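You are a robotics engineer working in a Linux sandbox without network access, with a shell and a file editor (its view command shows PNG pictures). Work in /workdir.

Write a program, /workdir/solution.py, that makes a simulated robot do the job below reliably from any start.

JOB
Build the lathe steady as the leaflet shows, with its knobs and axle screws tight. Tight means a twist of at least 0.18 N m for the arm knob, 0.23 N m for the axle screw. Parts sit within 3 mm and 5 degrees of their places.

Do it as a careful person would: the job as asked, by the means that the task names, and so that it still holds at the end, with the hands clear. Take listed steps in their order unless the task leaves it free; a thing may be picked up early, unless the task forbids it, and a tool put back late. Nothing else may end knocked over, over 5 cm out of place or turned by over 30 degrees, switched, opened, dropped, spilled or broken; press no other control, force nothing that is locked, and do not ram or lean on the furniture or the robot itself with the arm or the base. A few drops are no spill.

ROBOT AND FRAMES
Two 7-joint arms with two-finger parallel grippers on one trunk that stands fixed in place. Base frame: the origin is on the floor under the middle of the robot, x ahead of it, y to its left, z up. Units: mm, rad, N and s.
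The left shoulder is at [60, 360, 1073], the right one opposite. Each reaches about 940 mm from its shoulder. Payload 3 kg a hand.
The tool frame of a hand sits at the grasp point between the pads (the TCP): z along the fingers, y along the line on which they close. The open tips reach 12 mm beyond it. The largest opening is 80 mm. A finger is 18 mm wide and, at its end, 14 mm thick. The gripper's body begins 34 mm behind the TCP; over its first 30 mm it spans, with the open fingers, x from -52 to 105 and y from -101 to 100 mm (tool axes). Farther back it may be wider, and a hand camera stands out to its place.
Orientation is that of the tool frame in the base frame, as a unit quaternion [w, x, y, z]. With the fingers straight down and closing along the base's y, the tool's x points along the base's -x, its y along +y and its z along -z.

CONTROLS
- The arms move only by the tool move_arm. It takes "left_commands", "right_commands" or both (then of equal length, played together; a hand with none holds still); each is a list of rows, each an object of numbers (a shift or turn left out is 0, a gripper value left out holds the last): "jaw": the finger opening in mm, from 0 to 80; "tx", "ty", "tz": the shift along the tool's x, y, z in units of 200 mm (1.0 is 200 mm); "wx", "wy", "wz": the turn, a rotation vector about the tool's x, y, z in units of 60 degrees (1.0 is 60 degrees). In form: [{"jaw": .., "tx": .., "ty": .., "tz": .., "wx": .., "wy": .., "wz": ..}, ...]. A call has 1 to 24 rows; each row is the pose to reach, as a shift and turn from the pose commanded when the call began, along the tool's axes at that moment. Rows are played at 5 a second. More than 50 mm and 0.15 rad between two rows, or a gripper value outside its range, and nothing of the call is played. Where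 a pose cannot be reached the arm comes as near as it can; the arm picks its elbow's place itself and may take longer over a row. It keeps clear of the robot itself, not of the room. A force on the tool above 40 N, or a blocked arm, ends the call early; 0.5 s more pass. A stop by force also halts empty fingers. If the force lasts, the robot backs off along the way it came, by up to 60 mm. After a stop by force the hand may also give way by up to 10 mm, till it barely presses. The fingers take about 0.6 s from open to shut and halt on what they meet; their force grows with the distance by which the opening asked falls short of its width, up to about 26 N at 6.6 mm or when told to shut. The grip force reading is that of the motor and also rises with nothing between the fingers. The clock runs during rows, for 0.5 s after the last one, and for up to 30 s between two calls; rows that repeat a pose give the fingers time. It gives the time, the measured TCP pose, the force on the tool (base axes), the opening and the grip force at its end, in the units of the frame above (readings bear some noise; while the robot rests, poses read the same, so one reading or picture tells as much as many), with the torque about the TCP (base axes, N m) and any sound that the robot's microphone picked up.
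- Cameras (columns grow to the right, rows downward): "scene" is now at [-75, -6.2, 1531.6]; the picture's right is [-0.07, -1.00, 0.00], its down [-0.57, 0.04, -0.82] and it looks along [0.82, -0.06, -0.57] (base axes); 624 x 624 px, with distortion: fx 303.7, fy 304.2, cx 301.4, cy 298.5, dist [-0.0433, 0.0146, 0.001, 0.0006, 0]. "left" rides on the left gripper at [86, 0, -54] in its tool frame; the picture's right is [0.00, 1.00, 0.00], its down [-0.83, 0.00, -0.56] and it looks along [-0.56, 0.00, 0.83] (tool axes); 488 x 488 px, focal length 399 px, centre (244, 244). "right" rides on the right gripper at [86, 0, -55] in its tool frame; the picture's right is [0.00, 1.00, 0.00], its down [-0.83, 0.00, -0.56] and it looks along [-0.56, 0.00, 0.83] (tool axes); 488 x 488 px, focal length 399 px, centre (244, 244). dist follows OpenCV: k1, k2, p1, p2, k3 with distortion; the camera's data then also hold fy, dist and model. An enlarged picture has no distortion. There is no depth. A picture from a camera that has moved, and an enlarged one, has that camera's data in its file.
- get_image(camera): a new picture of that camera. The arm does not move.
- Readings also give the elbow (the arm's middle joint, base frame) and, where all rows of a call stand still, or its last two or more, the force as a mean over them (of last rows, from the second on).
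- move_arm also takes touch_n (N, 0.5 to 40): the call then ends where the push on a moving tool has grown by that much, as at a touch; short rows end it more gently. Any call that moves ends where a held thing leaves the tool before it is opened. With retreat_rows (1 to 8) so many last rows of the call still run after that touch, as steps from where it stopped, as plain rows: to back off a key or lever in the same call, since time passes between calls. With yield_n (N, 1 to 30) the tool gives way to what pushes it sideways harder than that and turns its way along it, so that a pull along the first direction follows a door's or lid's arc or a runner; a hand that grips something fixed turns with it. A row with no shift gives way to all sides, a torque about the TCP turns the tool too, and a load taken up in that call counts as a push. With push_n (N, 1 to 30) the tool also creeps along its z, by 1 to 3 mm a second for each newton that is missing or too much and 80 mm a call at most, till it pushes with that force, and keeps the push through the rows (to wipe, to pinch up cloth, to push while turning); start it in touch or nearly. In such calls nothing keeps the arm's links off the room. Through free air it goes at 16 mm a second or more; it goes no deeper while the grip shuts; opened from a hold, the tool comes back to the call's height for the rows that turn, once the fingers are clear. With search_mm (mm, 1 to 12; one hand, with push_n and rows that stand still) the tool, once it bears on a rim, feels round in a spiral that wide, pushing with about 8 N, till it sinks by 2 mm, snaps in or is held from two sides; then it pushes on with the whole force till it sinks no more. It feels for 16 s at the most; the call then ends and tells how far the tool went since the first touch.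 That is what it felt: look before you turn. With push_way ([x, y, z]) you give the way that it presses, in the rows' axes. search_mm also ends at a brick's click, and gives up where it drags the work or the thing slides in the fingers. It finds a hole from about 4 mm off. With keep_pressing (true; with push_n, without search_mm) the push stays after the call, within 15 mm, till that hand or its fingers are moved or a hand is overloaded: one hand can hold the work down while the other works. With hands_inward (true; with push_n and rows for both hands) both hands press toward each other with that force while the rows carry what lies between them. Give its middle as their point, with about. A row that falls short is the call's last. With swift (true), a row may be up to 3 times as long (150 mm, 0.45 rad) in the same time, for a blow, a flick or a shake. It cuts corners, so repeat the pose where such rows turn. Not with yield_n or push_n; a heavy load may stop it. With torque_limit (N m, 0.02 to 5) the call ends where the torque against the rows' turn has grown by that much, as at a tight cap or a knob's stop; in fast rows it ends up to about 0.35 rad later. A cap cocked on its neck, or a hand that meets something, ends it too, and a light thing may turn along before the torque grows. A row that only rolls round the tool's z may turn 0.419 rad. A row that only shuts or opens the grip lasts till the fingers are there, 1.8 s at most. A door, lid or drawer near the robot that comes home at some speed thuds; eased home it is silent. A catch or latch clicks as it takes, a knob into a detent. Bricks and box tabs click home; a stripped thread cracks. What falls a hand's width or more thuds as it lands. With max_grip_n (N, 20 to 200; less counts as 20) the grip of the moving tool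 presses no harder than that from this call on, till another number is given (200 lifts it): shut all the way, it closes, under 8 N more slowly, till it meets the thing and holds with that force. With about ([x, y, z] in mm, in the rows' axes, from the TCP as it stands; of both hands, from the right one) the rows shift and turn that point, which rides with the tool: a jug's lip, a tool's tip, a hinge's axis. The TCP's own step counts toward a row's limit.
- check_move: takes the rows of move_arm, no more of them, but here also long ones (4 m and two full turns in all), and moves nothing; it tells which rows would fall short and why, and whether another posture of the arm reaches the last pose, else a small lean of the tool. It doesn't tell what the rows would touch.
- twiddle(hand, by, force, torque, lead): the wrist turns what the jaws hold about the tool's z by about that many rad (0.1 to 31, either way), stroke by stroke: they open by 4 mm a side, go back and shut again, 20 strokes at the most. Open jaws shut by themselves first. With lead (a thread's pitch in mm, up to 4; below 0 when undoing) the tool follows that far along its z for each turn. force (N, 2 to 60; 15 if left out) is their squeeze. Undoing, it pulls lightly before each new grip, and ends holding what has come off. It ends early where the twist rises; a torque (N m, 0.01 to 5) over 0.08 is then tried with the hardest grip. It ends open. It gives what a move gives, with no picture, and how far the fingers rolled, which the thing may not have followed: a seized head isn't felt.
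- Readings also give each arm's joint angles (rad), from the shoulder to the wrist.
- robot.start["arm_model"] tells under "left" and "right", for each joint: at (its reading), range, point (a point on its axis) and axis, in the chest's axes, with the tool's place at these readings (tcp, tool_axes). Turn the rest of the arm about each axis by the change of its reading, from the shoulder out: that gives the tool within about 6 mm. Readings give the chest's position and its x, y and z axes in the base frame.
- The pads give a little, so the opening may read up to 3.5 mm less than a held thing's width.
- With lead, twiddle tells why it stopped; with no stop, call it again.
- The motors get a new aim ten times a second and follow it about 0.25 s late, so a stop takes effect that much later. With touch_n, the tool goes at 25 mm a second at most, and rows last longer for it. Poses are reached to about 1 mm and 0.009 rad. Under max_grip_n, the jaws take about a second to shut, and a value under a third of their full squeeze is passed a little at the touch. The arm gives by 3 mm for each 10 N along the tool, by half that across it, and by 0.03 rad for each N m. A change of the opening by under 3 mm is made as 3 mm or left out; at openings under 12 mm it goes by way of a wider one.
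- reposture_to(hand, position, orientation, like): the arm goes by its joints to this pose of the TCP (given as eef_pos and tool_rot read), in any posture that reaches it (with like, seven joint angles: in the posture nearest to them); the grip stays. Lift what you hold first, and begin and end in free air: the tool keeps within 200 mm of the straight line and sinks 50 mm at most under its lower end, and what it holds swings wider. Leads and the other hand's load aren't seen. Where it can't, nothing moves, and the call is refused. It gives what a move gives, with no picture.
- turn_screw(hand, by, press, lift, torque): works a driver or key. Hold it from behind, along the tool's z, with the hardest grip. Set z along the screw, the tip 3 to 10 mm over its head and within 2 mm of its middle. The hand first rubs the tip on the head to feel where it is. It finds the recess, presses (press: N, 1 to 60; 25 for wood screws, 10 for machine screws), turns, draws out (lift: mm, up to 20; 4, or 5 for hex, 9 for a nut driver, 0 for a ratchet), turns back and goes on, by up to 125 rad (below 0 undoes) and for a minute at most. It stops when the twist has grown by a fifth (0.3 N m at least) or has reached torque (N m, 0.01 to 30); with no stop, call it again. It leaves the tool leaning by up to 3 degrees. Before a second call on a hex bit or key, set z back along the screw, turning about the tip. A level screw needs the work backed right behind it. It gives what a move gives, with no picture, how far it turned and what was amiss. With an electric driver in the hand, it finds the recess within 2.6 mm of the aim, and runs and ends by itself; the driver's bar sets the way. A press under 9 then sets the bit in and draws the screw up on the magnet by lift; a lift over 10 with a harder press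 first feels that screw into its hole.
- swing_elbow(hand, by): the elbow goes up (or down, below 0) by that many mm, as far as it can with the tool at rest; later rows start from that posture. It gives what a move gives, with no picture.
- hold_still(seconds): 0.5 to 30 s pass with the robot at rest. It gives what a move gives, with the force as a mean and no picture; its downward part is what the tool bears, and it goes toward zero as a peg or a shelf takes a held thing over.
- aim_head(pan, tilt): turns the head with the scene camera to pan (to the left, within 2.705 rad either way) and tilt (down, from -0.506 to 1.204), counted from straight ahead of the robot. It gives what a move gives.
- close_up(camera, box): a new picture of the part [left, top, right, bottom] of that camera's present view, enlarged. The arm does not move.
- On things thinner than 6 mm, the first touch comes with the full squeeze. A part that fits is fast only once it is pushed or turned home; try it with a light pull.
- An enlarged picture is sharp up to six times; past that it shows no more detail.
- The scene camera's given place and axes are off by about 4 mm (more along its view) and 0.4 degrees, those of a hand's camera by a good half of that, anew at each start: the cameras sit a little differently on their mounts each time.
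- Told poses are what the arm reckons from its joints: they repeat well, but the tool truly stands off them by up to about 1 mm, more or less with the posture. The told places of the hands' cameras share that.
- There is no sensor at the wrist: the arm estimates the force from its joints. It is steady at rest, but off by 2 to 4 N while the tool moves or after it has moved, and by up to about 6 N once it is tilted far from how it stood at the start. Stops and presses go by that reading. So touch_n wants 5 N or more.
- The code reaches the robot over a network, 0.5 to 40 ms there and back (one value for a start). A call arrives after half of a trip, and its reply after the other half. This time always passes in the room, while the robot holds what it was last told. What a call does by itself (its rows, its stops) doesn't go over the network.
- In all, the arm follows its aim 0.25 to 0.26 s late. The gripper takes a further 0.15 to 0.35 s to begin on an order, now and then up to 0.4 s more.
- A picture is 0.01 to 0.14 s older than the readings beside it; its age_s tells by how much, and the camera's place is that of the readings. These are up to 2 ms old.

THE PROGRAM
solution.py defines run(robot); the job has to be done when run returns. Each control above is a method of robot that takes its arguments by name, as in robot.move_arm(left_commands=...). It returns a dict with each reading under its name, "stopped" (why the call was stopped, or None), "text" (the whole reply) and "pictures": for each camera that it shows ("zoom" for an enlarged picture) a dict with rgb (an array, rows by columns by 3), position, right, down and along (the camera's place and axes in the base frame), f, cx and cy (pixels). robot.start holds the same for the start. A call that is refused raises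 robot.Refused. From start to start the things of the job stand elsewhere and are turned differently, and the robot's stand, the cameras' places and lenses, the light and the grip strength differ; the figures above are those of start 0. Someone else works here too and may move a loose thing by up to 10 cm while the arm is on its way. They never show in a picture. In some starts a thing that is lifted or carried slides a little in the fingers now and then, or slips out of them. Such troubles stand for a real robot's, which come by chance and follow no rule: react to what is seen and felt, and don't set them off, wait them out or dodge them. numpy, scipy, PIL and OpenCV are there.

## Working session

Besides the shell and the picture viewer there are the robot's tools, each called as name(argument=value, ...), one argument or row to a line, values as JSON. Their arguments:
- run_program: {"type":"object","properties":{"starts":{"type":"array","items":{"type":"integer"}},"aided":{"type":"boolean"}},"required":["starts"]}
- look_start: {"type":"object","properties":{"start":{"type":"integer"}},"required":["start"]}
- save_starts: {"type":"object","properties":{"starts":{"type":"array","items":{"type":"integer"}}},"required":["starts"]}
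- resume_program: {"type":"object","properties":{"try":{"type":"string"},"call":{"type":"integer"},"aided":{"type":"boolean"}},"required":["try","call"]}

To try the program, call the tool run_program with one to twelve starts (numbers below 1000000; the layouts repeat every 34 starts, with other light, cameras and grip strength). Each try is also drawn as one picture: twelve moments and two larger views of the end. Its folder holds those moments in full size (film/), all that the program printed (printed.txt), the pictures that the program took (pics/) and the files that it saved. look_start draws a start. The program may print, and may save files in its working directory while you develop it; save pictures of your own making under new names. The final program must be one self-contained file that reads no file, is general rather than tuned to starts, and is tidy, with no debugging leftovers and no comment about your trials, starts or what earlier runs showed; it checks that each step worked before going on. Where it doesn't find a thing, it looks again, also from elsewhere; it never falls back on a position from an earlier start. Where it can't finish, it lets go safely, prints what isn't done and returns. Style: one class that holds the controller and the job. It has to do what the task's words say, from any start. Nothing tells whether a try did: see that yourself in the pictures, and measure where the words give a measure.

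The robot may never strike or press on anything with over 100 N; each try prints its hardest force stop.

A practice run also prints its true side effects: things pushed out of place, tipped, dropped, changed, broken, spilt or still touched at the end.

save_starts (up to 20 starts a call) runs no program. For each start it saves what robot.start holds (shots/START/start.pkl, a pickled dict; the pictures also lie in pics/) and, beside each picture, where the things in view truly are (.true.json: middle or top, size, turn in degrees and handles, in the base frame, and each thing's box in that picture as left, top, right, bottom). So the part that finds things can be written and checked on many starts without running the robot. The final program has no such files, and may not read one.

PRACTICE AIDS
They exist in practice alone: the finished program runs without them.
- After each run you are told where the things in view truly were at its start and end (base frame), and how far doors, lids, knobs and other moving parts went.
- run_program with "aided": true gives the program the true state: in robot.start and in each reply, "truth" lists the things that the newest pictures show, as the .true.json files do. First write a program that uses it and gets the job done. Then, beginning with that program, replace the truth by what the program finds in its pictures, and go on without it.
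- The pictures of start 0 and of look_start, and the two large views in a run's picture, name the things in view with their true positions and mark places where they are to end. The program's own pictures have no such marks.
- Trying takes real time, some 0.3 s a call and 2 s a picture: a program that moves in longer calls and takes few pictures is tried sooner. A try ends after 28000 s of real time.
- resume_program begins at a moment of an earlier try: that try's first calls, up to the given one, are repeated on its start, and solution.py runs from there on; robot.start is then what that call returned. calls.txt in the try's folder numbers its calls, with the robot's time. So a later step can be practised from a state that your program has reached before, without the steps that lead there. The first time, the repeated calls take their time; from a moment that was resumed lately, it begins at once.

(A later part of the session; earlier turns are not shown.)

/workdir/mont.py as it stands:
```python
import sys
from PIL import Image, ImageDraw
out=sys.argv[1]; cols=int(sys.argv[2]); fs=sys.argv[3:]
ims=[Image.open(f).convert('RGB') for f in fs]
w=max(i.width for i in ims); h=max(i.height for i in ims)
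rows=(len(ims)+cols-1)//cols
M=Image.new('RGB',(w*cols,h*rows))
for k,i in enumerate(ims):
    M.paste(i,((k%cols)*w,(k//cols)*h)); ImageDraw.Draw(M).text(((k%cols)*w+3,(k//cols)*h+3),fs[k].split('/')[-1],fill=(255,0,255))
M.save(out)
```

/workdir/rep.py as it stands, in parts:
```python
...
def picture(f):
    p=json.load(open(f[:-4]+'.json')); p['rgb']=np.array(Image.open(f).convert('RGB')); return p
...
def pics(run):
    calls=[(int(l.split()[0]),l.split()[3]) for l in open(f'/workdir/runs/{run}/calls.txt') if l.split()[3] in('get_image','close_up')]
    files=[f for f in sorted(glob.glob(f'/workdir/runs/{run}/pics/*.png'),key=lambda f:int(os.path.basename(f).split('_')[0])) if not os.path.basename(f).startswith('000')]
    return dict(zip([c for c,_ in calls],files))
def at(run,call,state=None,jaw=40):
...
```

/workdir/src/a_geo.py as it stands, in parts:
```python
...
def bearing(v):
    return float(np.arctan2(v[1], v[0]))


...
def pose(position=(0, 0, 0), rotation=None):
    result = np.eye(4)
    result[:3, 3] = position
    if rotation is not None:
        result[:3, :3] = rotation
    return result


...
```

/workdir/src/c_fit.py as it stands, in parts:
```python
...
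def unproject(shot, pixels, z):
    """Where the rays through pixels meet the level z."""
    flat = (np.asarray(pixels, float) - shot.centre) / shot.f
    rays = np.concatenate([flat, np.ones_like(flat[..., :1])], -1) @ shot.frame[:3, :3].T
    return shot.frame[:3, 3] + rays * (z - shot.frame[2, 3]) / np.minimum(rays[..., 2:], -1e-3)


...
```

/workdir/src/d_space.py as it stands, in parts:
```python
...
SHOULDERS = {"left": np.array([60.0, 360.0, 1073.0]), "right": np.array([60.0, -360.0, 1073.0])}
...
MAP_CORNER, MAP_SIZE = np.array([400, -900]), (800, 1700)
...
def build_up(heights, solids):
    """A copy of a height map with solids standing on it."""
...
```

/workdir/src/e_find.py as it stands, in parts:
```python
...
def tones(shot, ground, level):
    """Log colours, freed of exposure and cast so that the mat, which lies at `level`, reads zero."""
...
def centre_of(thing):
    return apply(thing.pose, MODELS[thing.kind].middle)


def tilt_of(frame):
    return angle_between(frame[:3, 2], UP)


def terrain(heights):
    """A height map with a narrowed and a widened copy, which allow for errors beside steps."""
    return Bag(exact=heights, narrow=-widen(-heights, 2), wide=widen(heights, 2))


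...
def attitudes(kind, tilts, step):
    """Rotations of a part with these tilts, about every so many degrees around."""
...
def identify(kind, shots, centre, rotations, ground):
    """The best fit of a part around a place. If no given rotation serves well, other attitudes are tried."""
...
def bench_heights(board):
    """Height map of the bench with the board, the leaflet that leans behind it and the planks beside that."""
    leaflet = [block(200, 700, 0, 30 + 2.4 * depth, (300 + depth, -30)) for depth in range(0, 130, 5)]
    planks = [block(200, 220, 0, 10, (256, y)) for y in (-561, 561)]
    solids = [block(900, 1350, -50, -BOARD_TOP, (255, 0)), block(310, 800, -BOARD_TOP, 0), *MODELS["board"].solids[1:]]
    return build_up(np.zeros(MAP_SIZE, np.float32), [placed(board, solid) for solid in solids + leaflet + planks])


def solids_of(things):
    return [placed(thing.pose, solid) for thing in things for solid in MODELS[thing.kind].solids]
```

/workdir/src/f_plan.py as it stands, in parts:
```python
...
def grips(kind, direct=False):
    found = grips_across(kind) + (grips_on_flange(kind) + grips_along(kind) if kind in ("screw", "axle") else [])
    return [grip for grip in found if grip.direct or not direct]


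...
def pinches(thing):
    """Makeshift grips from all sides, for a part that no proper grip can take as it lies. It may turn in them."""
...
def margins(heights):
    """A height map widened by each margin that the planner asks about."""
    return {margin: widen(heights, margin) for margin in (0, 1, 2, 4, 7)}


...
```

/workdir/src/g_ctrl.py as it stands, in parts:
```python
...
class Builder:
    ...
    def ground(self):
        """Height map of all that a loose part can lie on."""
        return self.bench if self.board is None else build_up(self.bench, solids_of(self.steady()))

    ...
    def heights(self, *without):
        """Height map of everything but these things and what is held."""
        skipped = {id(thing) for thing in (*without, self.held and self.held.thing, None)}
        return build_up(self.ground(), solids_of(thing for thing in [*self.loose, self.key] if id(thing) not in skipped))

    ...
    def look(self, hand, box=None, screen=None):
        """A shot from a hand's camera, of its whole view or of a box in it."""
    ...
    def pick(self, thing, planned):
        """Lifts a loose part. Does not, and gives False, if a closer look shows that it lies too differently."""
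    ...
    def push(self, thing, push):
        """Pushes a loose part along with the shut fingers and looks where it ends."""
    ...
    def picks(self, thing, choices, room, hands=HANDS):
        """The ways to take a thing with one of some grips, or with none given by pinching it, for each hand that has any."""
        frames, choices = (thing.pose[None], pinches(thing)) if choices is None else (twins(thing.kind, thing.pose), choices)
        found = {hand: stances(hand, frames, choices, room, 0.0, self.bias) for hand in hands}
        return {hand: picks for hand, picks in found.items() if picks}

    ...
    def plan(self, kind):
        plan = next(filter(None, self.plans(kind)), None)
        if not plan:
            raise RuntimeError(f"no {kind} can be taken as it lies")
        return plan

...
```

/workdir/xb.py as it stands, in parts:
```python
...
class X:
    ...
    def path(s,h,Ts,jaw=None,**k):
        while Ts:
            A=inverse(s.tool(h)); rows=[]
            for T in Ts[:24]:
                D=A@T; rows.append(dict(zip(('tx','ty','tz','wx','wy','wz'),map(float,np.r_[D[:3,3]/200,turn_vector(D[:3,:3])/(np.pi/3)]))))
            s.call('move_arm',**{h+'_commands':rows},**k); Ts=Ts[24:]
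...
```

View /workdir/pics/m.png

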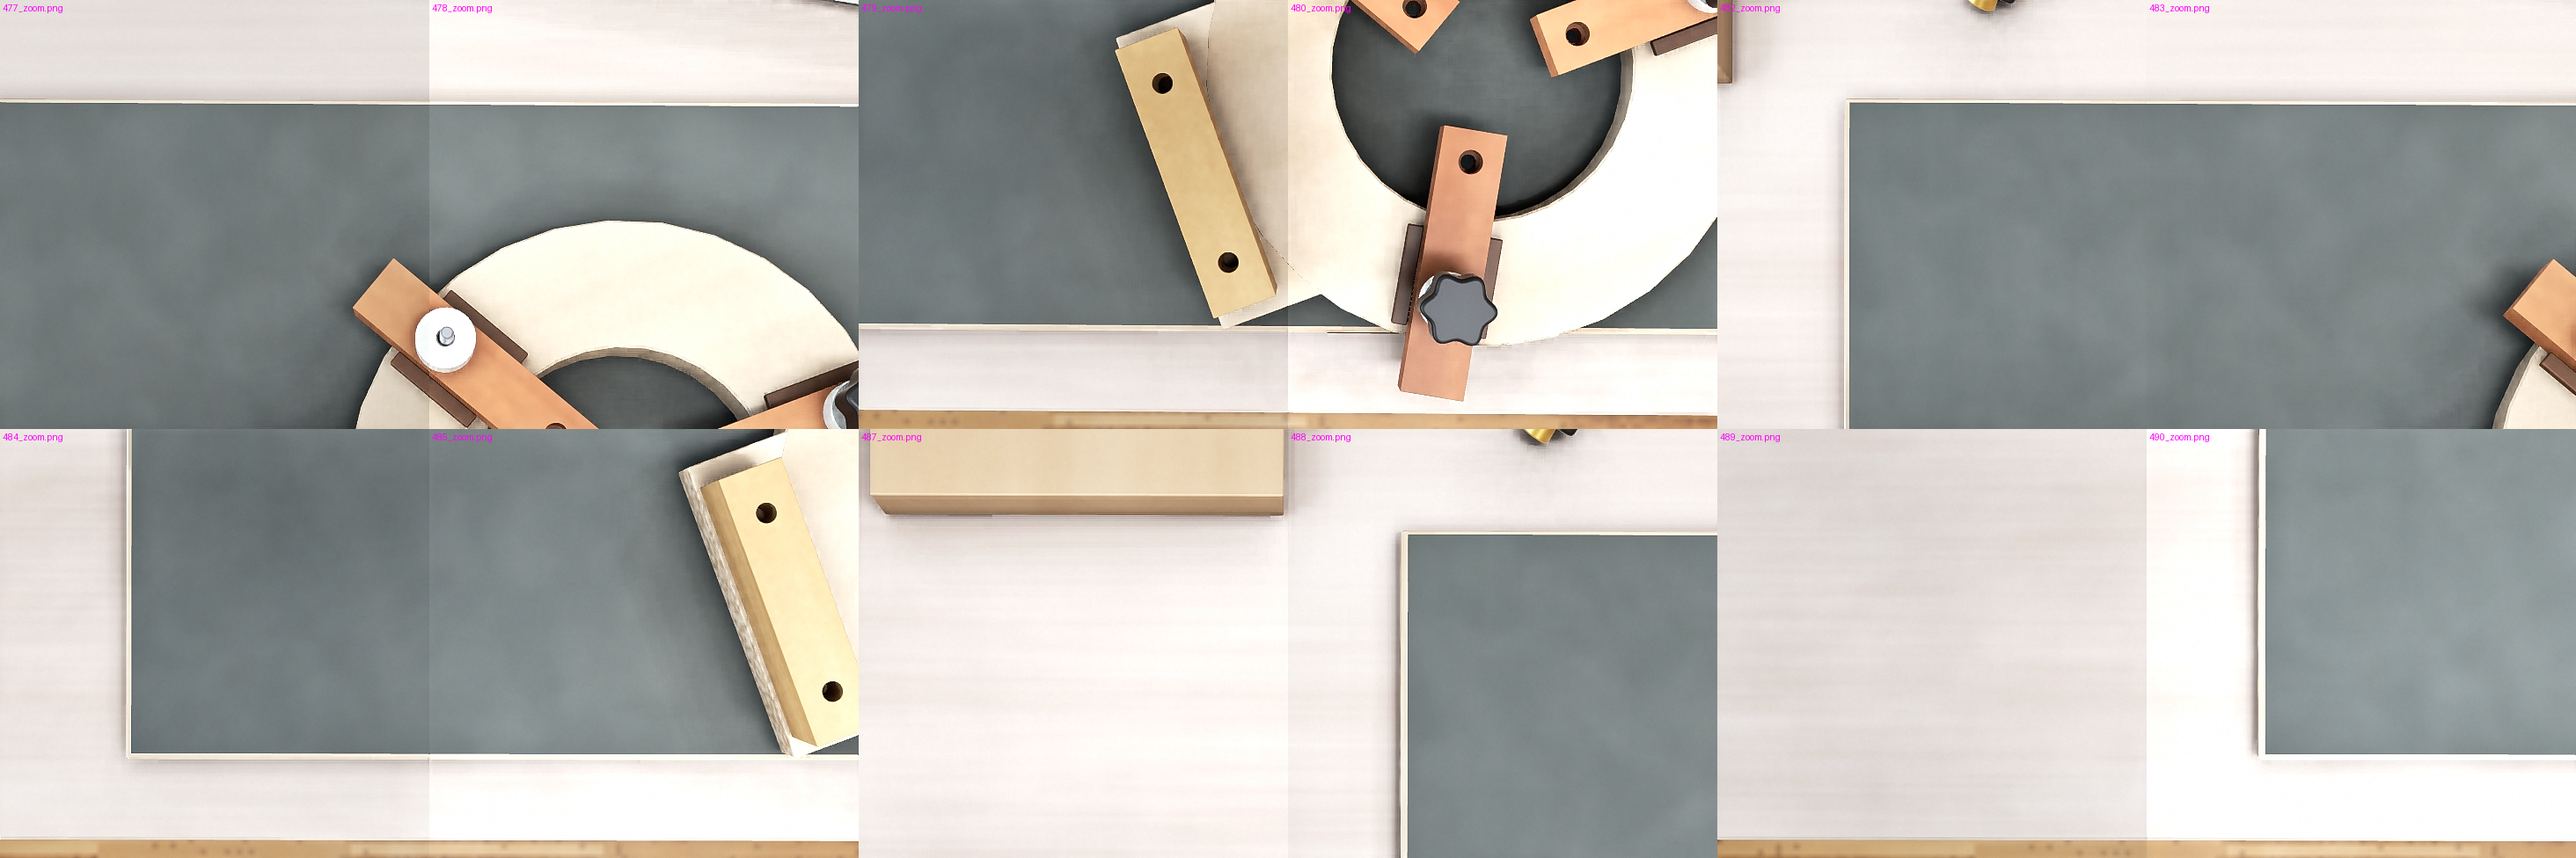

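```bash
cd /workdir && cat > /tmp/k3.py <<'E'
exec(open('/workdir/rep.py').read())
b=at('027_start11',426,jaw=40)
shot=b.look('left'); ground=b.ground(); shot.tones=tones(shot,ground,b.board[2,3])
c=unproject(shot,np.array([462.,238]),750); print(c)
t=identify('knob',[shot],c,attitudes('knob',[53,90],45),terrain(ground)); print(t.merit,centre_of(t),np.degrees(tilt_of(t.pose)),np.degrees(bearing(t.pose[:3,2])), np.hypot(*(centre_of(t)-SHOULDERS['left'])[:2]), b.board[:3,3])
b.loose=[x for x in b.loose if x.kind!='knob']+[t]
b.held=None
try:
    p=b.plan('knob'); print(vars(p).keys(), p.pick.tool if hasattr(p,'pick') else p.push.tool)
except Exception as e: print(e)
E
python3 /tmp/k3.py; cat src/d_space.py
```

```text
[961.99 229.98 750.  ]
0.43141379952430725 [962.49 228.77 755.61] 89.99999993490894 96.40884403065124 911.9805911354739 [ 754.83 -100.02  749.44]
no knob can be taken as it lies
# ---------------------------------------------------------------- reach

SHOULDERS = {"left": np.array([60.0, 360.0, 1073.0]), "right": np.array([60.0, -360.0, 1073.0])}
SIDES = {"left": 1, "right": -1}
UPPER_ARM, FOREARM, FOREARM_KINK, WRIST_OFFSET, HAND_LENGTH = 326.6, 392.8, 0.212, 88.0, 207.0
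ROLL_MIDDLE, ROLL_RANGE = -0.785, 2.862


def posture(hand, frames):
    """Shoulder-to-wrist distance, wrist bend, last joint's angle and forearm twist for tool poses, with the elbow up."""
    axis = frames[..., :3, 2]
    back = frames[..., :3, 3] - HAND_LENGTH * axis - SHOULDERS[hand]
    forearm = units(back * [1, 1, 0])
    offset = 0.0
    for _ in range(6):
        offset = units(offset + units(forearm - (forearm * axis).sum(-1, keepdims=True) * axis))
        wrist = back - WRIST_OFFSET * offset
        stretch = np.linalg.norm(wrist, axis=-1, keepdims=True)
        corner = np.arccos(np.clip((stretch ** 2 + FOREARM ** 2 - UPPER_ARM ** 2) / (2 * stretch * FOREARM), -1, 1))
        pitch = np.arcsin(wrist[..., 2:] / stretch) - corner - FOREARM_KINK
        forearm = np.cos(pitch) * units(wrist * [1, 1, 0]) + np.sin(pitch) * UP
    roll = np.arctan2(-(offset * frames[..., :3, 1]).sum(-1), -(offset * frames[..., :3, 0]).sum(-1))
    bend = np.arccos(np.clip((forearm * axis).sum(-1), -1, 1))
    twist = np.arccos((units(np.cross(UP, wrist)) * units(np.cross(forearm, axis))).sum(-1))
    return stretch[..., 0], bend, ROLL_MIDDLE + wrap(SIDES[hand] * roll - ROLL_MIDDLE), twist


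def nearness(hand, frames):
    """How near tool poses come to each of the arm's four limits, from 0 when far off to 1 at the limit."""
    stretch, bend, roll, twist = posture(hand, frames)
    near = [(stretch - 685) / 33, (0.7 - bend) / 0.55, (np.abs(roll - ROLL_MIDDLE) - 2.3) / 0.4, (twist - 1.7) / 0.55]
    return np.maximum(np.stack(near, -1), 0)


def strain(hand, frames):
    """Cost of coming near the arm's limits; infinite beyond them."""
    near = nearness(hand, frames)
    return np.where(near.max(-1) > 1, np.inf, near ** 2 @ [2.2, 3.0, 1.0, 1.0])


def attitude(frame):
    """The yaw and the lean (as a level vector) that give this frame through tool_pose."""
    tilt = swing(-UP, frame[:3, 2])
    return bearing(-(turn(-tilt) @ frame[:3, 0])), np.cross(UP, tilt)


def sweep(hand, start, end, roll):
    """Tool poses from start to end, four to a row, along which the last joint turns evenly from its angle `roll`.

    The lean changes evenly, early or late, and may dip on the way: whichever keeps the arm farthest from its limits.
    """
    leans, rolls = [attitude(frame)[1] for frame in (start, end)], posture(hand, np.array([start, end]))[2]
    rolls[0] = roll + wrap(rolls[0] - roll)

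    def poses(shares, haste, dip):
        mixed, eased = np.c_[1 - shares, shares], haste * shares / (1 + (haste - 1) * shares)
        lean = np.c_[1 - eased, eased] @ leans * (1 - 4 * dip * eased * (1 - eased))[:, None]
        frames = np.tile(np.eye(4), (len(shares), 1, 1))
        frames[:, :3, 3] = mixed @ [start[:3, 3], end[:3, 3]]
        frames[:, :3, :3] = Rotation.from_rotvec(np.cross(lean, UP)).as_matrix() @ FINGERS_DOWN
        spins = SIDES[hand] * (posture(hand, frames)[2] - mixed @ rolls)
        frames[:, :3, :3] = frames[:, :3, :3] @ Rotation.from_rotvec(np.outer(spins, UP)).as_matrix()
        return frames

    def demerit(style):
        return (nearness(hand, poses(shares, *style)) ** 6).mean() + 0.001 * (abs(np.log(style[0])) + style[1])

    shares = np.linspace(0, 1, 61)
    style = min(product((1, 2, 1 / 2, 5, 1 / 5, 12, 1 / 12), (0, 0.5, 1)), key=demerit)
    steps = np.diff(poses(shares, *style), axis=0)
    rows = np.maximum(np.linalg.norm(steps[:, :3, 3], axis=1) / 44, np.linalg.norm(steps[:, :3, :3], axis=(1, 2)) / 0.18)
    rows = np.r_[0, np.cumsum(rows + 1e-6)]
    return poses(np.interp(np.linspace(0, rows[-1], 4 * int(np.ceil(rows[-1])) + 1), rows, shares), *style)


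# ---------------------------------------------------------------- free space

MAP_CORNER, MAP_SIZE = np.array([400, -900]), (800, 1700)
HAND_BOXES = (((-20, -100, -104), (20, 100, -34)), ((-52, -16, -80), (-31, 16, -42)),
              ((24, -14, -80), (70, 14, -62)), ((70, -15, -78), (103, 15, -44)))
HAND = np.vstack([*[shell(low, high, 13) for low, high in HAND_BOXES],
                  *[circle(44 if z > -150 else 58, z, corners=20) for z in range(-105, -280, -22)]])
HAND_CORNERS = np.vstack([shell(low, high, 999) for low, high in HAND_BOXES])


@cache
def fingers(inner, opening, spacing=3.6):
    """Points around the room that the fingers pass while they close from an opening to an inner width."""
    points = shell((-9, 0, -33), (9, 14 + (opening - inner) / 2, 12), spacing)
    points = points[(points[:, 2] > 4) | (np.abs(points[:, 0]) > 8.9) & ((points[:, 1] == 0) | (points[:, 1] == points[:, 1].max()))]
    points[:, 1] += inner / 2 + (points[:, 1] > 0) * np.maximum(-8 - points[:, 2], 0) * 0.8
    return np.vstack([points, points * [1, -1, 1]])


def finger_blocks(opening):
    return [block(18.5, thick, low, high, (0, side * (opening + thick + 1) / 2))
            for side in (1, -1) for thick, low, high in ((14, -8, 12.5), (32, -34, -8))]


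def build_up(heights, solids):
    """A copy of a height map with solids standing on it."""
    heights = heights.copy()
    for solid in solids:
        corners = solid.cloud[:, :2] - MAP_CORNER
        low = np.clip(corners.min(0).astype(int) - 2, 0, np.array(MAP_SIZE) - 1)
        high = np.clip(corners.max(0).astype(int) + 3, low + 1, MAP_SIZE)
        mask = np.zeros(high - low, np.uint8)
        paint(mask, (corners - low)[:, ::-1])
        if getattr(solid, "bore", 0):
            paint(mask, (apply(solid.frame, circle(solid.bore, 0))[:, :2] - MAP_CORNER - low)[:, ::-1], 0)
        patch = heights[low[0]:high[0], low[1]:high[1]]
        patch[mask > 0] = np.maximum(patch[mask > 0], solid.cloud[:, 2].max())
    return heights


def widen(heights, margin):
    return cv2.dilate(heights, cv2.getStructuringElement(cv2.MORPH_ELLIPSE, (2 * margin + 1,) * 2))


def height_at(heights, points):
    cells = np.clip(np.rint(points[..., :2] - MAP_CORNER).astype(int), 0, np.array(MAP_SIZE) - 1)
    return heights[cells[..., 0], cells[..., 1]]


def headroom(heights, frames, points):
    """How far points that ride on frames stay above a height map."""
    world = points @ np.swapaxes(frames[..., :3, :3], -1, -2) + frames[..., None, :3, 3]
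    return (world[..., 2] - height_at(heights, world)).min(-1)
```

```bash
cd /workdir && cat src/f_plan.py
```

```text
# ---------------------------------------------------------------- ways to hold a part

# width: between the pads; span: the stretch of the part's height that the pads may bear on, of which they need `least`;
# tcp: its height in a straight grip; twins: turns about z that leave the part alike; tilt: the most (degrees) between
# fingers and axis; entry: the height over its seat at which the part meets its peg or hole; drop: a fall that it takes.
HOLDS = {
    "foot": Bag(width=28.0, span=(5, 29), least=8, tcp=21.0, twins=2, tilt=36, entry=16.0, drop=2.0),
    "arm": Bag(width=28.0, span=(0.5, 11.5), least=3.5, tcp=16.7, twins=1, tilt=28, entry=28.0, drop=2.0),
    "washer": Bag(width=26.0, span=(0.5, 8.5), least=3.5, tcp=13.5, twins=24, tilt=55, entry=16.0, drop=3.0),
    "knob": Bag(width=28.5, span=(10, 21), least=5, tcp=19.0, twins=6, tilt=136, entry=7.0, drop=0.8),
    "axle": Bag(width=12.0, span=(12, 29), least=7, tcp=27.0, twins=24, tilt=136, entry=6.0, drop=0.8),
    "wheel": Bag(width=38.0, span=(2.5, 15.5), least=5, tcp=17.0, twins=24, tilt=55, entry=19.0, drop=3.0),
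    "screw": Bag(width=5.7, span=(7, 34), least=9, tcp=28.0, twins=24, tilt=118, entry=35.5, drop=3.0),
}
KEY_GRIP, KEY_DEPTH = 106.0, 41.0
RING_LANE = (cylinder(129, 0, 30), block(68, 148, 0, 30, (-120, 0)))
STEADY_ROOM = (block(100, 170, 0, 30, (-125, 0)), *[block(80, 90, 0, 30, heading(a)[:2] * 125, a) for a in STUDS])
CLEARANCES = ((4, 16, 0.0), (2, 12, 0.7), (1, 8, 2.0), (0, 5, 5.0))  # free margin, extra opening, cost


def make_grip(rotation, anchor, spot, width, cost=0.0, family=None, across=True):
    """A grip: `part` is the part's pose in the tool frame, with its point `anchor` at a spot (x, z) of the pads.

    With a direct grip the part can be mounted, and is let go `rise` above its seat. `doubt` is the play that
    the pads leave to the part, and `reading` the range in which the shut jaws then stand.
    """
    part = pose(np.array([spot[0], 0, spot[1]]) - rotation @ anchor, rotation)
    return Bag(part=part, tool=inverse(part), width=width, cost=cost, family=family, across=across, direct=False, rise=0.0,
               doubt=[1.5, 0.1, 1.5, 0.01, 0.05, 0.01], reading=(max(1.5, width - 5), width + 1.2))


def bearing_length(kind, grip, anchor, spin):
    """The length on which the pads bear on the part, or zero if a wider piece of it is in the hand's way."""
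    hold, points = HOLDS[kind], apply(grip.part, MODELS[kind].skin)
    beside = (np.abs(points[:, 1]) > grip.width / 2 + 0.6) & (np.abs(points[:, 0]) < 9.2) & (points[:, 2] < 12.5)
    if beside.any() or points[:, 2].min() < -31:
        return 0.0
    lengths = []
    for x in (-5.7, 5.7) if kind == "knob" and not spin else (anchor[0],):
        line = apply(grip.part, np.linspace([x, 0, hold.span[0]], [x, 0, hold.span[1]], 40))
        lengths.append(((np.abs(line[:, 0]) < 8.3) & (line[:, 2] > -4.5) & (line[:, 2] < 11)).mean() * np.ptp(hold.span))
    return min(lengths)


def grips_across(kind):
    """Grips that close across the part's axis."""
    hold, found = HOLDS[kind], []
    middle = np.mean(hold.span)
    anchors = {"arm": [(x, 0, middle) for x in (0, -16, 16)], "foot": [(x, 0, middle) for x in (0, -20, 20)],
               "screw": [(0, 0, middle + z) for z in (-2, -1, 0, 1, 2)]}.get(kind, [(0, 0, middle)])
    for tilt, spin, anchor in product(range(-135, 136, 9), {"arm": (0, 180), "knob": (0, 30)}.get(kind, (0,)), anchors):
        if abs(tilt) > hold.tilt:
            continue
        rotation = turn([0, deg(tilt), 0]) @ FINGERS_DOWN @ turn(UP * deg(spin))
        depths = (3.5, 6, 7.8, 9.5, 11, 12.5) if tilt else hold.tcp - middle + np.array([0, 1.5, 3, 5, 8])
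        for spot in product((0,) if kind in BARS else (0, -3, 3, -6, 6), depths):
            grip = make_grip(rotation, anchor, spot, 31.6 if spin == 30 else hold.width, 0.0, (tilt, spin))
            length = bearing_length(kind, grip, anchor, spin)
            if length < hold.least:
                continue
            grip.cost = (4 * hold.least / length + 0.1 * abs(spot[0]) + 0.03 * abs(anchor[0]) + 0.5 * (spin == 30)
                         + 0.03 * abs(tilt) * (kind != "screw"))
            if kind == "screw":
                depth = min(9.0, apply(grip.tool, fingers(0, 0, 99))[:, 2].min() - 1.3)
                grip.direct, grip.rise = depth > 5.5 and 25 < abs(tilt) < 65, hold.entry - depth
                grip.cost += (0.3 * (9 - depth) + 1.5 * (tilt > 0)) * grip.direct
            else:
                grip.direct = not tilt and not spot[0] and spin != 30
                grip.cost += 0.1 * spot[1] * grip.direct
                if grip.direct:
                    grip.doubt = [1.5, 0.1, 1.5, 0.003, 0.02, 0.003] if kind in BARS else [0.3, 0.1, 2, 0.003, 0.01, 0.01]
            found.append(grip)
    return found


def grips_on_flange(kind):
    """Grips that close across the flange of a lying part."""
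    flange = MODELS[kind].solids[1]
    return [make_grip(turn([0, deg(tilt), 0]) @ FINGERS_DOWN, flange.frame[:3, 3], spot, 2 * flange.half[0],
                      6 + 0.2 * abs(spot[0]) + 0.2 * spot[1], (tilt, 2), False)
            for tilt in (*range(45, 136, 9), *range(-135, -44, 9)) for spot in product((0, -3.5, 3.5, -6, 6), (6, 8, 9.5))]


def grips_along(kind):
    """Grips that close on the two ends of a lying part."""
    shape = MODELS[kind]
    return [make_grip(turn([deg(skew), 0, 0]), shape.middle, spot, shape.height, 8 + 0.2 * abs(spot[0]) + 0.2 * spot[1], (skew, 1), False)
            for skew in (*range(70, 111, 10), *range(-110, -69, 10)) for spot in product((0, -4, 4), (5, 6.5, 8))]


@cache
def grips(kind, direct=False):
    found = grips_across(kind) + (grips_on_flange(kind) + grips_along(kind) if kind in ("screw", "axle") else [])
    return [grip for grip in found if grip.direct or not direct]


def pinch_fit(points, spots):
    """How the pads meet a body, given in the tool's axes, when it is shifted to each of the spots (x, z).

    Gives the y of both contacts and how far they are from facing each other: infinite if one is off its pad.
    """
    x, y, z = points.T.astype(np.float32)
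    x, z = (own + shifts[:, None] for own, shifts in zip((x, z), spots.T.astype(np.float32)))
    between, padded = (np.abs(x) < 9.2) & (z < 12.5), (np.abs(x) < 7.8) & (z > -4.5) & (z < 11)
    high, low = np.where(between, y, -99).max(1), np.where(between, y, 99).min(1)
    contacts = [padded & (y > high[:, None] - 0.7), padded & (y < low[:, None] + 0.7)]
    misses = [np.where(contacts, place, np.inf).min(2).max(0) - np.where(contacts, place, -np.inf).max(2).min(0) for place in (x, z)]
    return high, low, np.hypot(*np.maximum(misses, 0))


def pinches(thing):
    """Makeshift grips from all sides, for a part that no proper grip can take as it lies. It may turn in them."""
    shape, found = MODELS[thing.kind], []
    points = np.vstack([skin(solid, max(2.0, solid.half[:2].max() / 14)) for solid in shape.solids])
    offsets = {"screw": np.outer([-8, 4, 15], UP), "axle": np.outer([-5, 5], UP)}.get(thing.kind, np.zeros((1, 3)))
    anchors = shape.middle + (np.outer([0, -35, 35], [1, 0, 0]) if thing.kind in BARS else offsets)
    spots = np.array(list(product((0, -3.5, 3.5, -7, 7, -10, 10), (4, 7, 9.5, 12, 14.5))))
    outward = min((centre_of(thing) - shoulder for shoulder in SHOULDERS.values()), key=np.linalg.norm)
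    for yaw, tilt, roll, anchor in product(range(0, 360, 15), range(-49, 50, 7), range(-20, 21, 10), anchors):
        tool = turn(UP * (bearing(outward) + deg(yaw))) @ FINGERS_DOWN @ turn([0, deg(tilt), 0]) @ turn([deg(roll), 0, 0])
        rotation = tool.T @ thing.pose[:3, :3]
        if (HAND_CORNERS @ tool[2]).min() < -30:
            continue
        for spot, high, low, miss in zip(spots, *pinch_fit((points - anchor) @ rotation.T, spots)):
            if miss < 0.4 * (high - low) < 19:
                cost = 6 + 12 * miss / (high - low) + 0.25 * abs(spot[0]) + 0.03 * spot[1] ** 2
                grip = make_grip(rotation, anchor + rotation[1] * (high + low) / 2, spot, np.ceil(high - low), cost, (tilt, roll), False)
                grip.doubt, grip.reading = [2, 1, 2, 0.15, 0.15, 0.15], (1.5, grip.width + 3)
                found.append(grip)
    return found


def ring_grips():
    """Grips on the ring's band, with one finger in the bore."""
    return [make_grip(FINGERS_DOWN @ turn(UP * (side * np.pi / 2 - a)), heading(a) * 96, (0, depth), 58.0, depth / 3)
            for a in deg(np.arange(-135, 136, 15)) for side in (1, -1) for depth in (17, 24)]


def head_grip():
    """The grip on a screw's head, with the fingertips."""
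    head = MODELS["screw"].solids[-1]
    return make_grip(FINGERS_DOWN, UP * head.cloud[:, 2].min(), (0, 13), 2 * head.half[0])


def key_grip(frame):
    """The grip on the key's handle, from above, with the camera toward the robot's left."""
    grip = make_grip(FINGERS_DOWN @ turn(UP * np.pi * (frame[1, 0] > 0)), UP * KEY_GRIP, (0, 0), 20.0)
    grip.doubt = [1.5, 0.3, 1.5, 0.01, 0.04, 0.01]
    return grip


def within_reach(hand, frame, part, pivot, most):
    """The tool pose for the key's frame, leaned toward the robot as far as the reach asks and by `most` degrees at most."""
    axis = np.cross(frame[:3, 1] * np.sign(frame[0, 1]), UP)
    tools = [turned(frame, axis * lean, apply(frame, UP * pivot)) @ inverse(part) for lean in deg(np.arange(0, most + 0.1, 0.5))]
    return next((tool for tool in tools if posture(hand, tool)[0] < 710), tools[-1])


def lies(frame):
    return abs(frame[2, 2]) < 0.7


def twins(kind, frame):
    """The poses in which a part looks as it does in this one. One that lies on its side may also be rolled a little."""
    count = HOLDS[kind].twins
    if count == 24 and tilt_of(frame) > 0.02:
        frame = pose(frame[:3, 3], turn(UP * bearing(frame[:3, 2])) @ turn([0, tilt_of(frame), 0]))
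    spins = np.arange(count) * 360 / count
    if lies(frame):
        spins = np.add.outer(spins[::12 if count == 24 else 1], np.arange(-18, 19, 6)).ravel()
    return np.array([frame @ level_pose((0, 0, 0), spin) for spin in deg(spins)])


def nearest_twin(kind, frame, like):
    """The twin of a part's pose that is turned least against another pose."""
    if kind in DISCS and frame[:3, 2] @ like[:3, 2] < 0:
        frame = flipped(frame, MODELS[kind].middle[2])
    count, own = HOLDS[kind].twins, frame[:3, :3].T @ like[:3, :3]
    spin = np.arctan2(own[1, 0] - own[0, 1], own[0, 0] + own[1, 1])
    return frame @ level_pose((0, 0, 0), spin if count == 24 or lies(frame) else spin - wrap(spin, 2 * np.pi / count))


# ---------------------------------------------------------------- planning

def margins(heights):
    """A height map widened by each margin that the planner asks about."""
    return {margin: widen(heights, margin) for margin in (0, 1, 2, 4, 7)}


def tightness(room, tools, width):
    """The cost of the lack of room around tool poses, and the opening that the fingers can have there."""
    cost, opening = np.full(len(tools), np.inf), np.zeros(len(tools))
    left = np.flatnonzero((headroom(room[0], tools, fingers(width, width + 5, 99)) > 0.7)
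                          & (headroom(room[7], tools, HAND_CORNERS) > 3))
    for margin, extra, price in CLEARANCES:
        wide = min(80.0, width + extra)
        clear = headroom(room[margin], tools[left], fingers(width, wide)) > 0.7
        cost[left[clear]], opening[left[clear]], left = price, wide, left[~clear]
    clear = np.isfinite(cost)
    spare = headroom(room[7], tools[clear], HAND)
    cost[clear] += np.where(spare > 3, 1.5 * ramp(-spare, -12, -3), np.inf)
    return cost, opening


def stances(hand, frames, choices, room, rise=None, bias=None):
    """For each grip that has room at one of a part's twin poses, the best way: cost, tool pose and opening.

    rise lifts the part (by default by the grip's own rise); bias adds a cost for tool poses.
    """
    if not choices:
        return {}
    tools = frames[None] @ np.array([grip.tool for grip in choices])[:, None]
    tools[..., 2, 3] += np.array([[grip.rise] for grip in choices]) if rise is None else rise
    which, _ = usable = np.nonzero((np.abs(tools[..., 2, 1]) < 0.36) & (tools[..., 2, 2] < -0.3))
    tools, widths = tools[usable], np.array([grip.width for grip in choices])[which]
    cost = (strain(hand, tools) * 3 + 0.2 * np.abs(posture(hand, tools)[2] + 0.4) + 8 * np.abs(tools[:, 2, 1])
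            + 3 * (1 + tools[:, 2, 2]) + (bias(tools) if bias else 0))
    openings = np.zeros(len(tools))
    for width in np.unique(widths):
        group = np.isfinite(cost) & (widths == width)
        price, openings[group] = tightness(room, tools[group], float(width))
        cost[group] += price
    best = {}
    for index in np.argsort(cost)[:np.isfinite(cost).sum()]:
        grip = choices[which[index]]
        best.setdefault(id(grip), Bag(hand=hand, grip=grip, tool=tools[index], opening=openings[index], cost=cost[index]))
    return best


def pairings(picks, puts):
    """Plans made of a pick and a put with the same grip."""
    return [Bag(pick=pick, put=puts[key], cost=pick.cost + pick.grip.cost + puts[key].cost)
            for key, pick in picks.items() if key in puts]


def cheapest(plans):
    return min(plans, key=lambda plan: plan.cost, default=None)


def varied(picks, each=4):
    """The best few picks of each family of grips."""
    families = {}
    for key, pick in sorted(picks.items(), key=lambda item: item[1].cost + item[1].grip.cost):
        families.setdefault(pick.grip.family, []).append((key, pick))
    return {key: pick for members in families.values() for key, pick in members[:each] + members[each::5][:each]}


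def resting_places(kind, tilt, board, heights, rank):
    """Poses in which a part can lie on level, free ground, in the order given by rank(middles)."""
    grid = [(x, y, 0) for x in (-178, -141, *range(-120, 101, 30)) for y in range(-480, 481, 25)]
    spots, wide, narrow, found = apply(board, grid), widen(heights, 7), -widen(-heights, 3), []
    for rotation in attitudes(kind, [tilt], 30):
        points = (MODELS[kind].skin - MODELS[kind].middle) @ rotation.T
        tops = height_at(wide, spots[:, None] + points).max(1)
        floors = height_at(narrow, spots[:, None] + points[points[:, 2] < points[:, 2].min() + 3]).min(1)
        for spot, top in zip(spots[tops - floors < 1], tops[tops - floors < 1]):
            if abs(top - board[2, 3]) < BOARD_TOP + 1:
                found.append(centred(kind, np.r_[spot[:2], top - points[:, 2].min()], rotation))
    ranks = rank(np.array([apply(frame, MODELS[kind].middle) for frame in found]).reshape(-1, 3))
    return [found[index] for index in np.argsort(ranks)[:np.isfinite(ranks).sum()]]


def plan_setting_down(kind, picks, rests, room, bias, sequel):
    """The best way to take a part to one of the rests. sequel(rest) is the cost of going on from there."""
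    plans = []
    for rest in rests[:900]:
        frames = twins(kind, rest)
        plan = cheapest(plan for hand, own in picks.items() for plan in pairings(
            own, stances(hand, frames, [pick.grip for pick in own.values()], room, HOLDS[kind].drop, bias)))
        if plan:
            plan.cost += sequel(rest)
            plans += [plan] if np.isfinite(plan.cost) else []
        if len(plans) >= (16 if kind in ("screw", *BARS) else 8):
            break
    return cheapest(plans)


def pushes(hand, thing, way, length, room, own, bias):
    """Ways to push a thing with shut fingers, `length` mm along a level direction. `own` is the thing's height map."""
    points, tips = apply(thing.pose, MODELS[thing.kind].skin), fingers(0, 0)
    aim = points[points[:, 2] > points[:, 2].max() - 2].mean(0) * [1, 1, 0]
    leans = [(0, 0), *product(deg([20, 40]), bearing(aim - SHOULDERS[hand]) + deg([0, 60, -60, 120, -120]))]
    for yaw, (lean, toward) in product(bearing(way) + deg([0, 90, 180, 270]), leans):
        tool = tool_pose(aim, yaw, lean, toward)
        path = np.array([shifted(tool, way * step - tool[:3, 2] * [9, 9, 0]) for step in np.arange(-75, length, 3)])
        floors, tops = -headroom(room[2], path, tips), -headroom(own, path, tips)
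        levels = np.maximum.accumulate(floors[::-1])[::-1] + 1.5
        for start in np.flatnonzero((tops < levels)[:20] & (tops.max() > levels + 4)[:20])[-1:]:
            lane = path[start:start + length // 3 + 2] + pose(UP * levels[start], np.zeros((3, 3))) * [[1], [1], [1], [0]]
            cost = 3 * strain(hand, lane).max() + lean + (levels[start] - points[:, 2].min()) / 10 + np.max(bias(lane[:1]))
            if np.isfinite(cost) and headroom(room[7], lane[::3], HAND).min() > 3:
                yield Bag(hand=hand, tool=lane[0], end=lane[-1], cost=cost)


def plan_push(thing, room, bias, sequel):
    """The best push that brings a thing to where the cost sequel(pose) of going on is finite."""
    points, plans = apply(thing.pose, MODELS[thing.kind].skin), []
    own, ground = widen(build_up(np.zeros(MAP_SIZE, np.float32), solids_of([thing])), 3), terrain(room[0])
    for way in map(heading, deg(np.arange(0, 360, 22.5))):
        for length in (30, 60, 90, 120):
            lane = points + way * np.arange(3, length + 25, 3)[:, None, None]
            under = height_at(ground.narrow, lane)
            if (under > lane[..., 2] + 1.5).any() or under.min() < points[:, 2].min() - 25:
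                break
            push = cheapest(push for hand in HANDS for push in pushes(hand, thing, way, length, room, own, bias))
            if push:
                push.cost += length / 40 + sequel(lowered(thing.kind, shifted(thing.pose, way * length), ground))
                plans += [push] if np.isfinite(push.cost) else []
    return cheapest(plans)


def seat_of(kind, index, fitted):
    """Where a part belongs, in the ring's frame. What sits on an arm's inner end follows that arm."""
    if kind == "foot":
        return level_pose([-134, 0, RING_TOP], np.pi / 2)
    stud = level_pose(heading(STUDS[index]) * STUD_RADIUS, STUDS[index])
    arm = stud @ pose([-SLOT, 0, RING_TOP])
    if kind in ("arm", "washer", "knob"):
        return {"arm": arm, "washer": shifted(stud, UP * 30), "knob": shifted(stud, UP * 39)}[kind]
    seat = fitted.get(("arm", index), arm) @ pose([HOLE, 0, {"axle": 6, "wheel": 17, "screw": 0.5}[kind]])
    if kind == "screw":
        seat[:2, 3] = fitted.get(("wheel", index), seat)[:2, 3]
    return seat


def assembly(fitted, mute=lambda key: False):
    """The layers of the ring and of the parts on it, in the ring's frame, from the lowest up."""
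    bare = [RING_TOP + sum(MODELS[kind].height for kind in ("arm", "washer") if (kind, index) in fitted) for index in range(3)]
    pegs = [cylinder(3, low, STUD_TOP, heading(a)[:2] * STUD_RADIUS, 0.8) for a, low in zip(STUDS, bare)]
    ring = [*MODELS["ring"].layers[:2], layer(*pegs, *MODELS["ring"].layers[2].solids[3:])]
    groups = [(key, frame, MODELS[key[0]].layers) for key, frame in fitted.items()] + [("ring", np.eye(4), ring)]
    layers = [layer(*[placed(frame, solid) for solid in part.solids], dark=part.dark, mute=mute(key),
                    marks=[(apply(frame, points), frame[:3, :3] @ facing) for points, facing in part.marks])
              for key, frame, parts in groups for part in parts]
    return sorted(layers, key=lambda part: max(solid.cloud[:, 2].max() for solid in part.solids))


def ring_cost(frame, reach=790):
    """How hard the seats of a ring in this pose are to reach: 99 or more if one is beyond `reach`."""
    studs = apply(frame, [heading(a) * STUD_RADIUS for a in STUDS])
    axle = np.hypot(*(frame[:3, 3] - SHOULDERS["right"])[:2]) + STUD_RADIUS - SLOT + HOLE
    left, right = (np.hypot(*(studs - SHOULDERS[hand])[:, :2].T) for hand in HANDS)
    left, right, axle = (6 * ramp(span, 765, 800) ** 2 + 99 * (span > reach) for span in (left, right, axle))
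    return np.minimum(left, 3 + right).sum() + axle


def ring_places(ring, home, board):
    """Poses close to the ring's first one in which every seat is within reach of a hand: (cost, pose), best first."""
    found = []
    for x, y, yaw in product(range(-64, 25, 4), range(-48, 49, 6), range(-27, 28, 3)):
        frame = level_pose(home[:3, 3] + [x, y, 0], bearing(home[:3, 0]) + deg(yaw))
        front = apply(inverse(board) @ frame, [heading(a) * STUD_RADIUS for a in STUDS])[:, 0].min()
        moved = max(np.linalg.norm(apply(frame, point) - apply(home, point)) for point in ((0, 0, 0), (-12.5, 0, 0)))
        if moved < 65 and front > -162 and ring_cost(frame) < 99:
            away = np.linalg.norm(frame[:3, 3] - ring[:3, 3]) / 60 + abs(wrap(bearing(frame[:3, 0]) - bearing(ring[:3, 0])))
            found.append((ring_cost(frame) + away + max(0, moved - 43) / 2 + max(0, -148 - front) / 5, frame))
    return sorted(found, key=lambda place: place[0])
```

```bash
cd /workdir && grep -n "     wheel\|stock" runs/027_start1/log.txt | cut -c1-220 | head -8; ls runs/027_start1/state*; cat > /tmp/k4.py <<'E'
exec(open('/workdir/rep.py').read())
P=pics('027_start1')
b=at('027_start1',[c for c in P if c<=616][-1])
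for t in b.loose: print(t.kind,centre_of(t).round(1),round(np.degrees(tilt_of(t.pose))))
H=b.heights()
im=np.clip((H-735)*5,0,255).astype(np.uint8)[150:650,100:700][::-1,::-1]
cv2.imwrite('pics/h.png',cv2.resize(im,None,fx=1.3,fy=1.3,interpolation=cv2.INTER_NEAREST))
fs=[P[c] for c in P if 616<c<=632]
print([(os.path.basename(f),np.round(picture(f)['position'][1])) for f in fs])
os.system('python3 mont.py pics/m.png 3 pics/h.png '+' '.join(fs[4:6]))
E
python3 /tmp/k4.py
```

```text
8:  49   65.2  stock: ring [755.  -63.1 749. ] tilt0.0>0 yaw-90.1 key [ 865.5 -338.3  751.8] tilt2.2>-127 yaw90.3 missing {}
11:  49   65.2      wheel [ 635 -271  758] t0 m0.91; [ 921 -467  749] t0 m0.87; [ 751 -500  749] t0 m0.84;
412: 632 1187.8  stock: ring [714.8 -55.5 749.1] tilt0.0>-39 yaw-67.8 key [ 865.5 -338.3  751.8] tilt2.2>-127 yaw90.3 missing {}
415: 632 1187.8      wheel [ 921 -467  749] t0 m0.87;
424: 648 1220.7  stock: ring [715.1 -55.5 749.1] tilt0.0>-41 yaw-67.8 key [ 865.5 -338.3  751.8] tilt2.2>-127 yaw90.3 missing {}
427: 648 1220.7      wheel [ 921 -467  749] t0 m0.87;
436: 664 1254.9  stock: ring [715.  -55.5 749.1] tilt0.0>-42 yaw-67.7 key [ 865.5 -338.3  751.8] tilt2.2>-127 yaw90.3 missing {}
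439: 664 1254.9      wheel [ 921 -467  749] t0 m0.87;
runs/027_start1/state0049.pkl
runs/027_start1/state0087.pkl
runs/027_start1/state0103.pkl
runs/027_start1/state0121.pkl
runs/027_start1/state0153.pkl
runs/027_start1/state0171.pkl
runs/027_start1/state0188.pkl
runs/027_start1/state0218.pkl
runs/027_start1/state0237.pkl
runs/027_start1/state0300.pkl
runs/027_start1/state0334.pkl
runs/027_start1/state0406.pkl
runs/027_start1/state0437.pkl
runs/027_start1/state0492.pkl
runs/027_start1/state0512.pkl
runs/027_start1/state0547.pkl
runs/027_start1/state0584.pkl
runs/027_start1/state0600.pkl
runs/027_start1/state0616.pkl
wheel [ 920.8 -467.3  748.6] 0
screw [ 799.1 -370.5  755.3] 80
screw [ 614.3 -452.2  751.2] 94
screw [ 644.9 -314.2  761.6] 103
[('674_zoom.png', np.float64(13.0)), ('675_zoom.png', np.float64(13.0)), ('676_zoom.png', np.float64(13.0)), ('677_zoom.png', np.float64(13.0)), ('682_zoom.png', np.float64(-182.0)), ('683_zoom.png', np.float64(-182.0)), ('684_zoom.png', np.float64(-182.0)), ('685_zoom.png', np.float64(-182.0))]
```

View /workdir/pics/m.png

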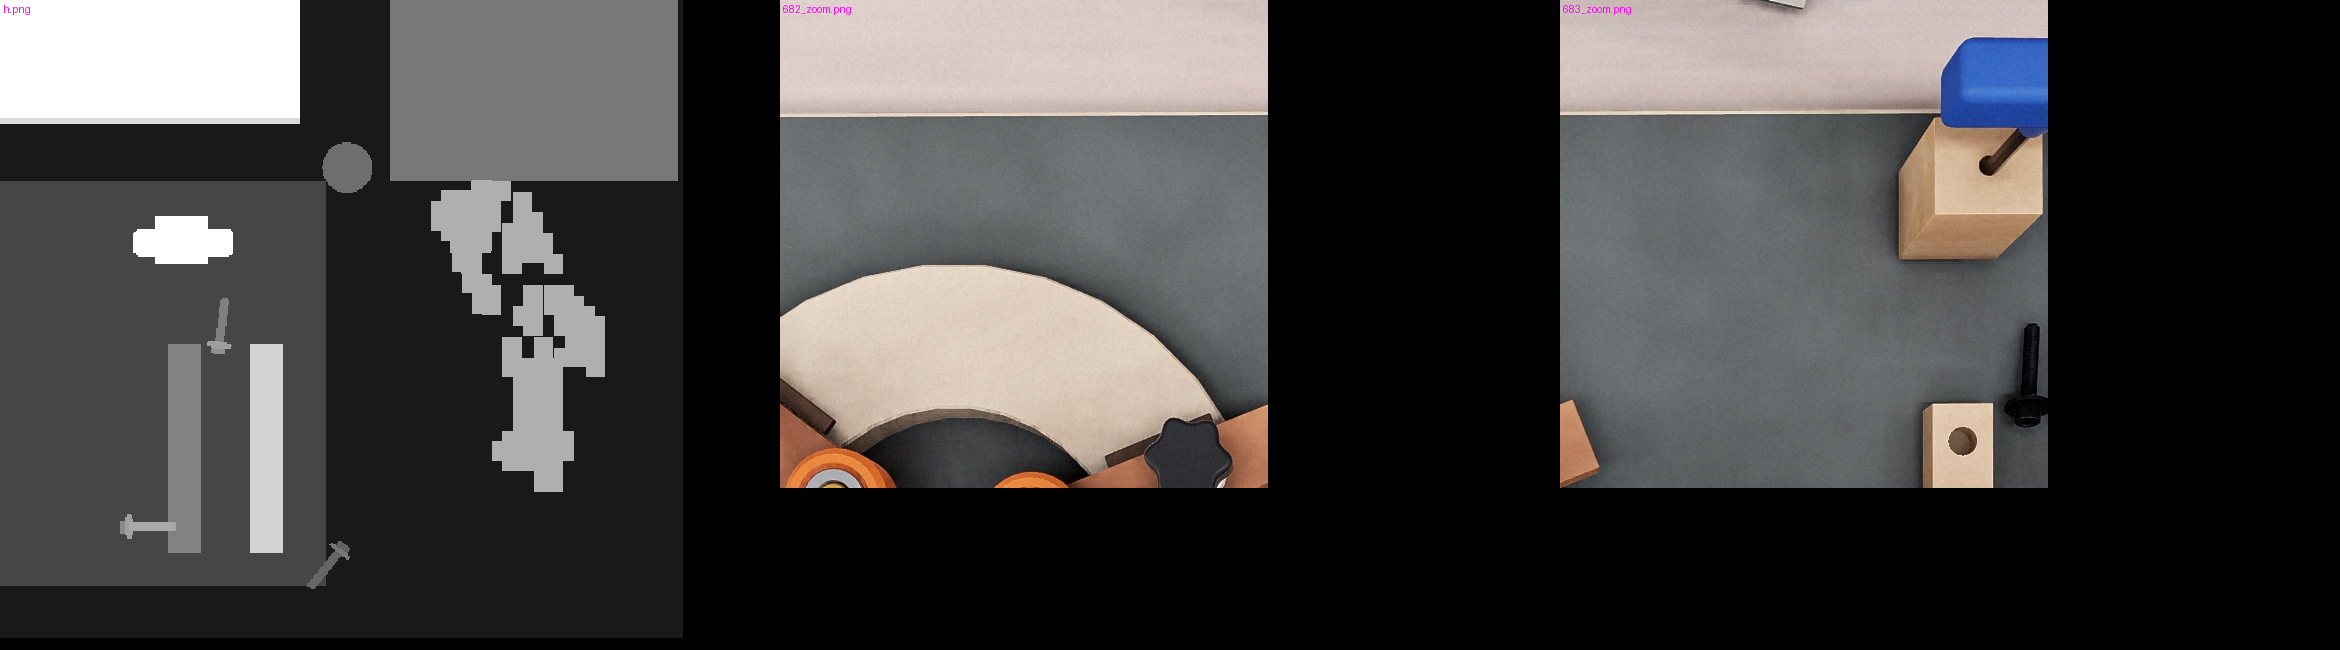

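```bash
cd /workdir && cat > /tmp/k4.py <<'E'
exec(open('/workdir/rep.py').read())
P=pics('027_start1')
fs=[P[c] for c in P if 30<c<=49 and 'zoom' in P[c]]
print([(os.path.basename(f),np.round(picture(f)['position'][1])) for f in fs])
fs=[f for f in fs if picture(f)['position'][1]<-300]
os.system('python3 mont.py pics/m.png 4 '+' '.join([fs[4],fs[5],fs[0],fs[1]]))
b=at('027_start1',[c for c in P if c<=616][-1]); b.held=None
t=[t for t in b.loose if t.kind=='wheel'][0]
import time
def n(room,ch): return {h:len(v) for h,v in b.picks(t,ch,room).items()}
flat=np.full(MAP_SIZE,740,np.float32)
pin=pinches(t); print(len(pin))
for name,H in (('all',b.heights(t)),('nokey',b.heights(t,b.key)),('flat',flat),('flat+key',build_up(flat,solids_of([b.key]))),('bench',bench_heights(b.board))):
    room=margins(H); print(name,n(room,grips('wheel')),n(room,None))
E
python3 /tmp/k4.py
```

```text
[('037_zoom.png', np.float64(402.0)), ('044_zoom.png', np.float64(-571.0)), ('045_zoom.png', np.float64(-571.0)), ('046_zoom.png', np.float64(-571.0)), ('047_zoom.png', np.float64(-571.0)), ('049_zoom.png', np.float64(-377.0)), ('050_zoom.png', np.float64(-377.0)), ('051_zoom.png', np.float64(-377.0)), ('052_zoom.png', np.float64(-377.0)), ('055_zoom.png', np.float64(-181.0)), ('056_zoom.png', np.float64(-181.0)), ('057_zoom.png', np.float64(-181.0)), ('058_zoom.png', np.float64(-181.0))]
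50720
all {} {}
nokey {} {'right': 6}
flat {'right': 40} {'right': 606}
flat+key {'right': 16} {'right': 99}
bench {} {'right': 6}
```

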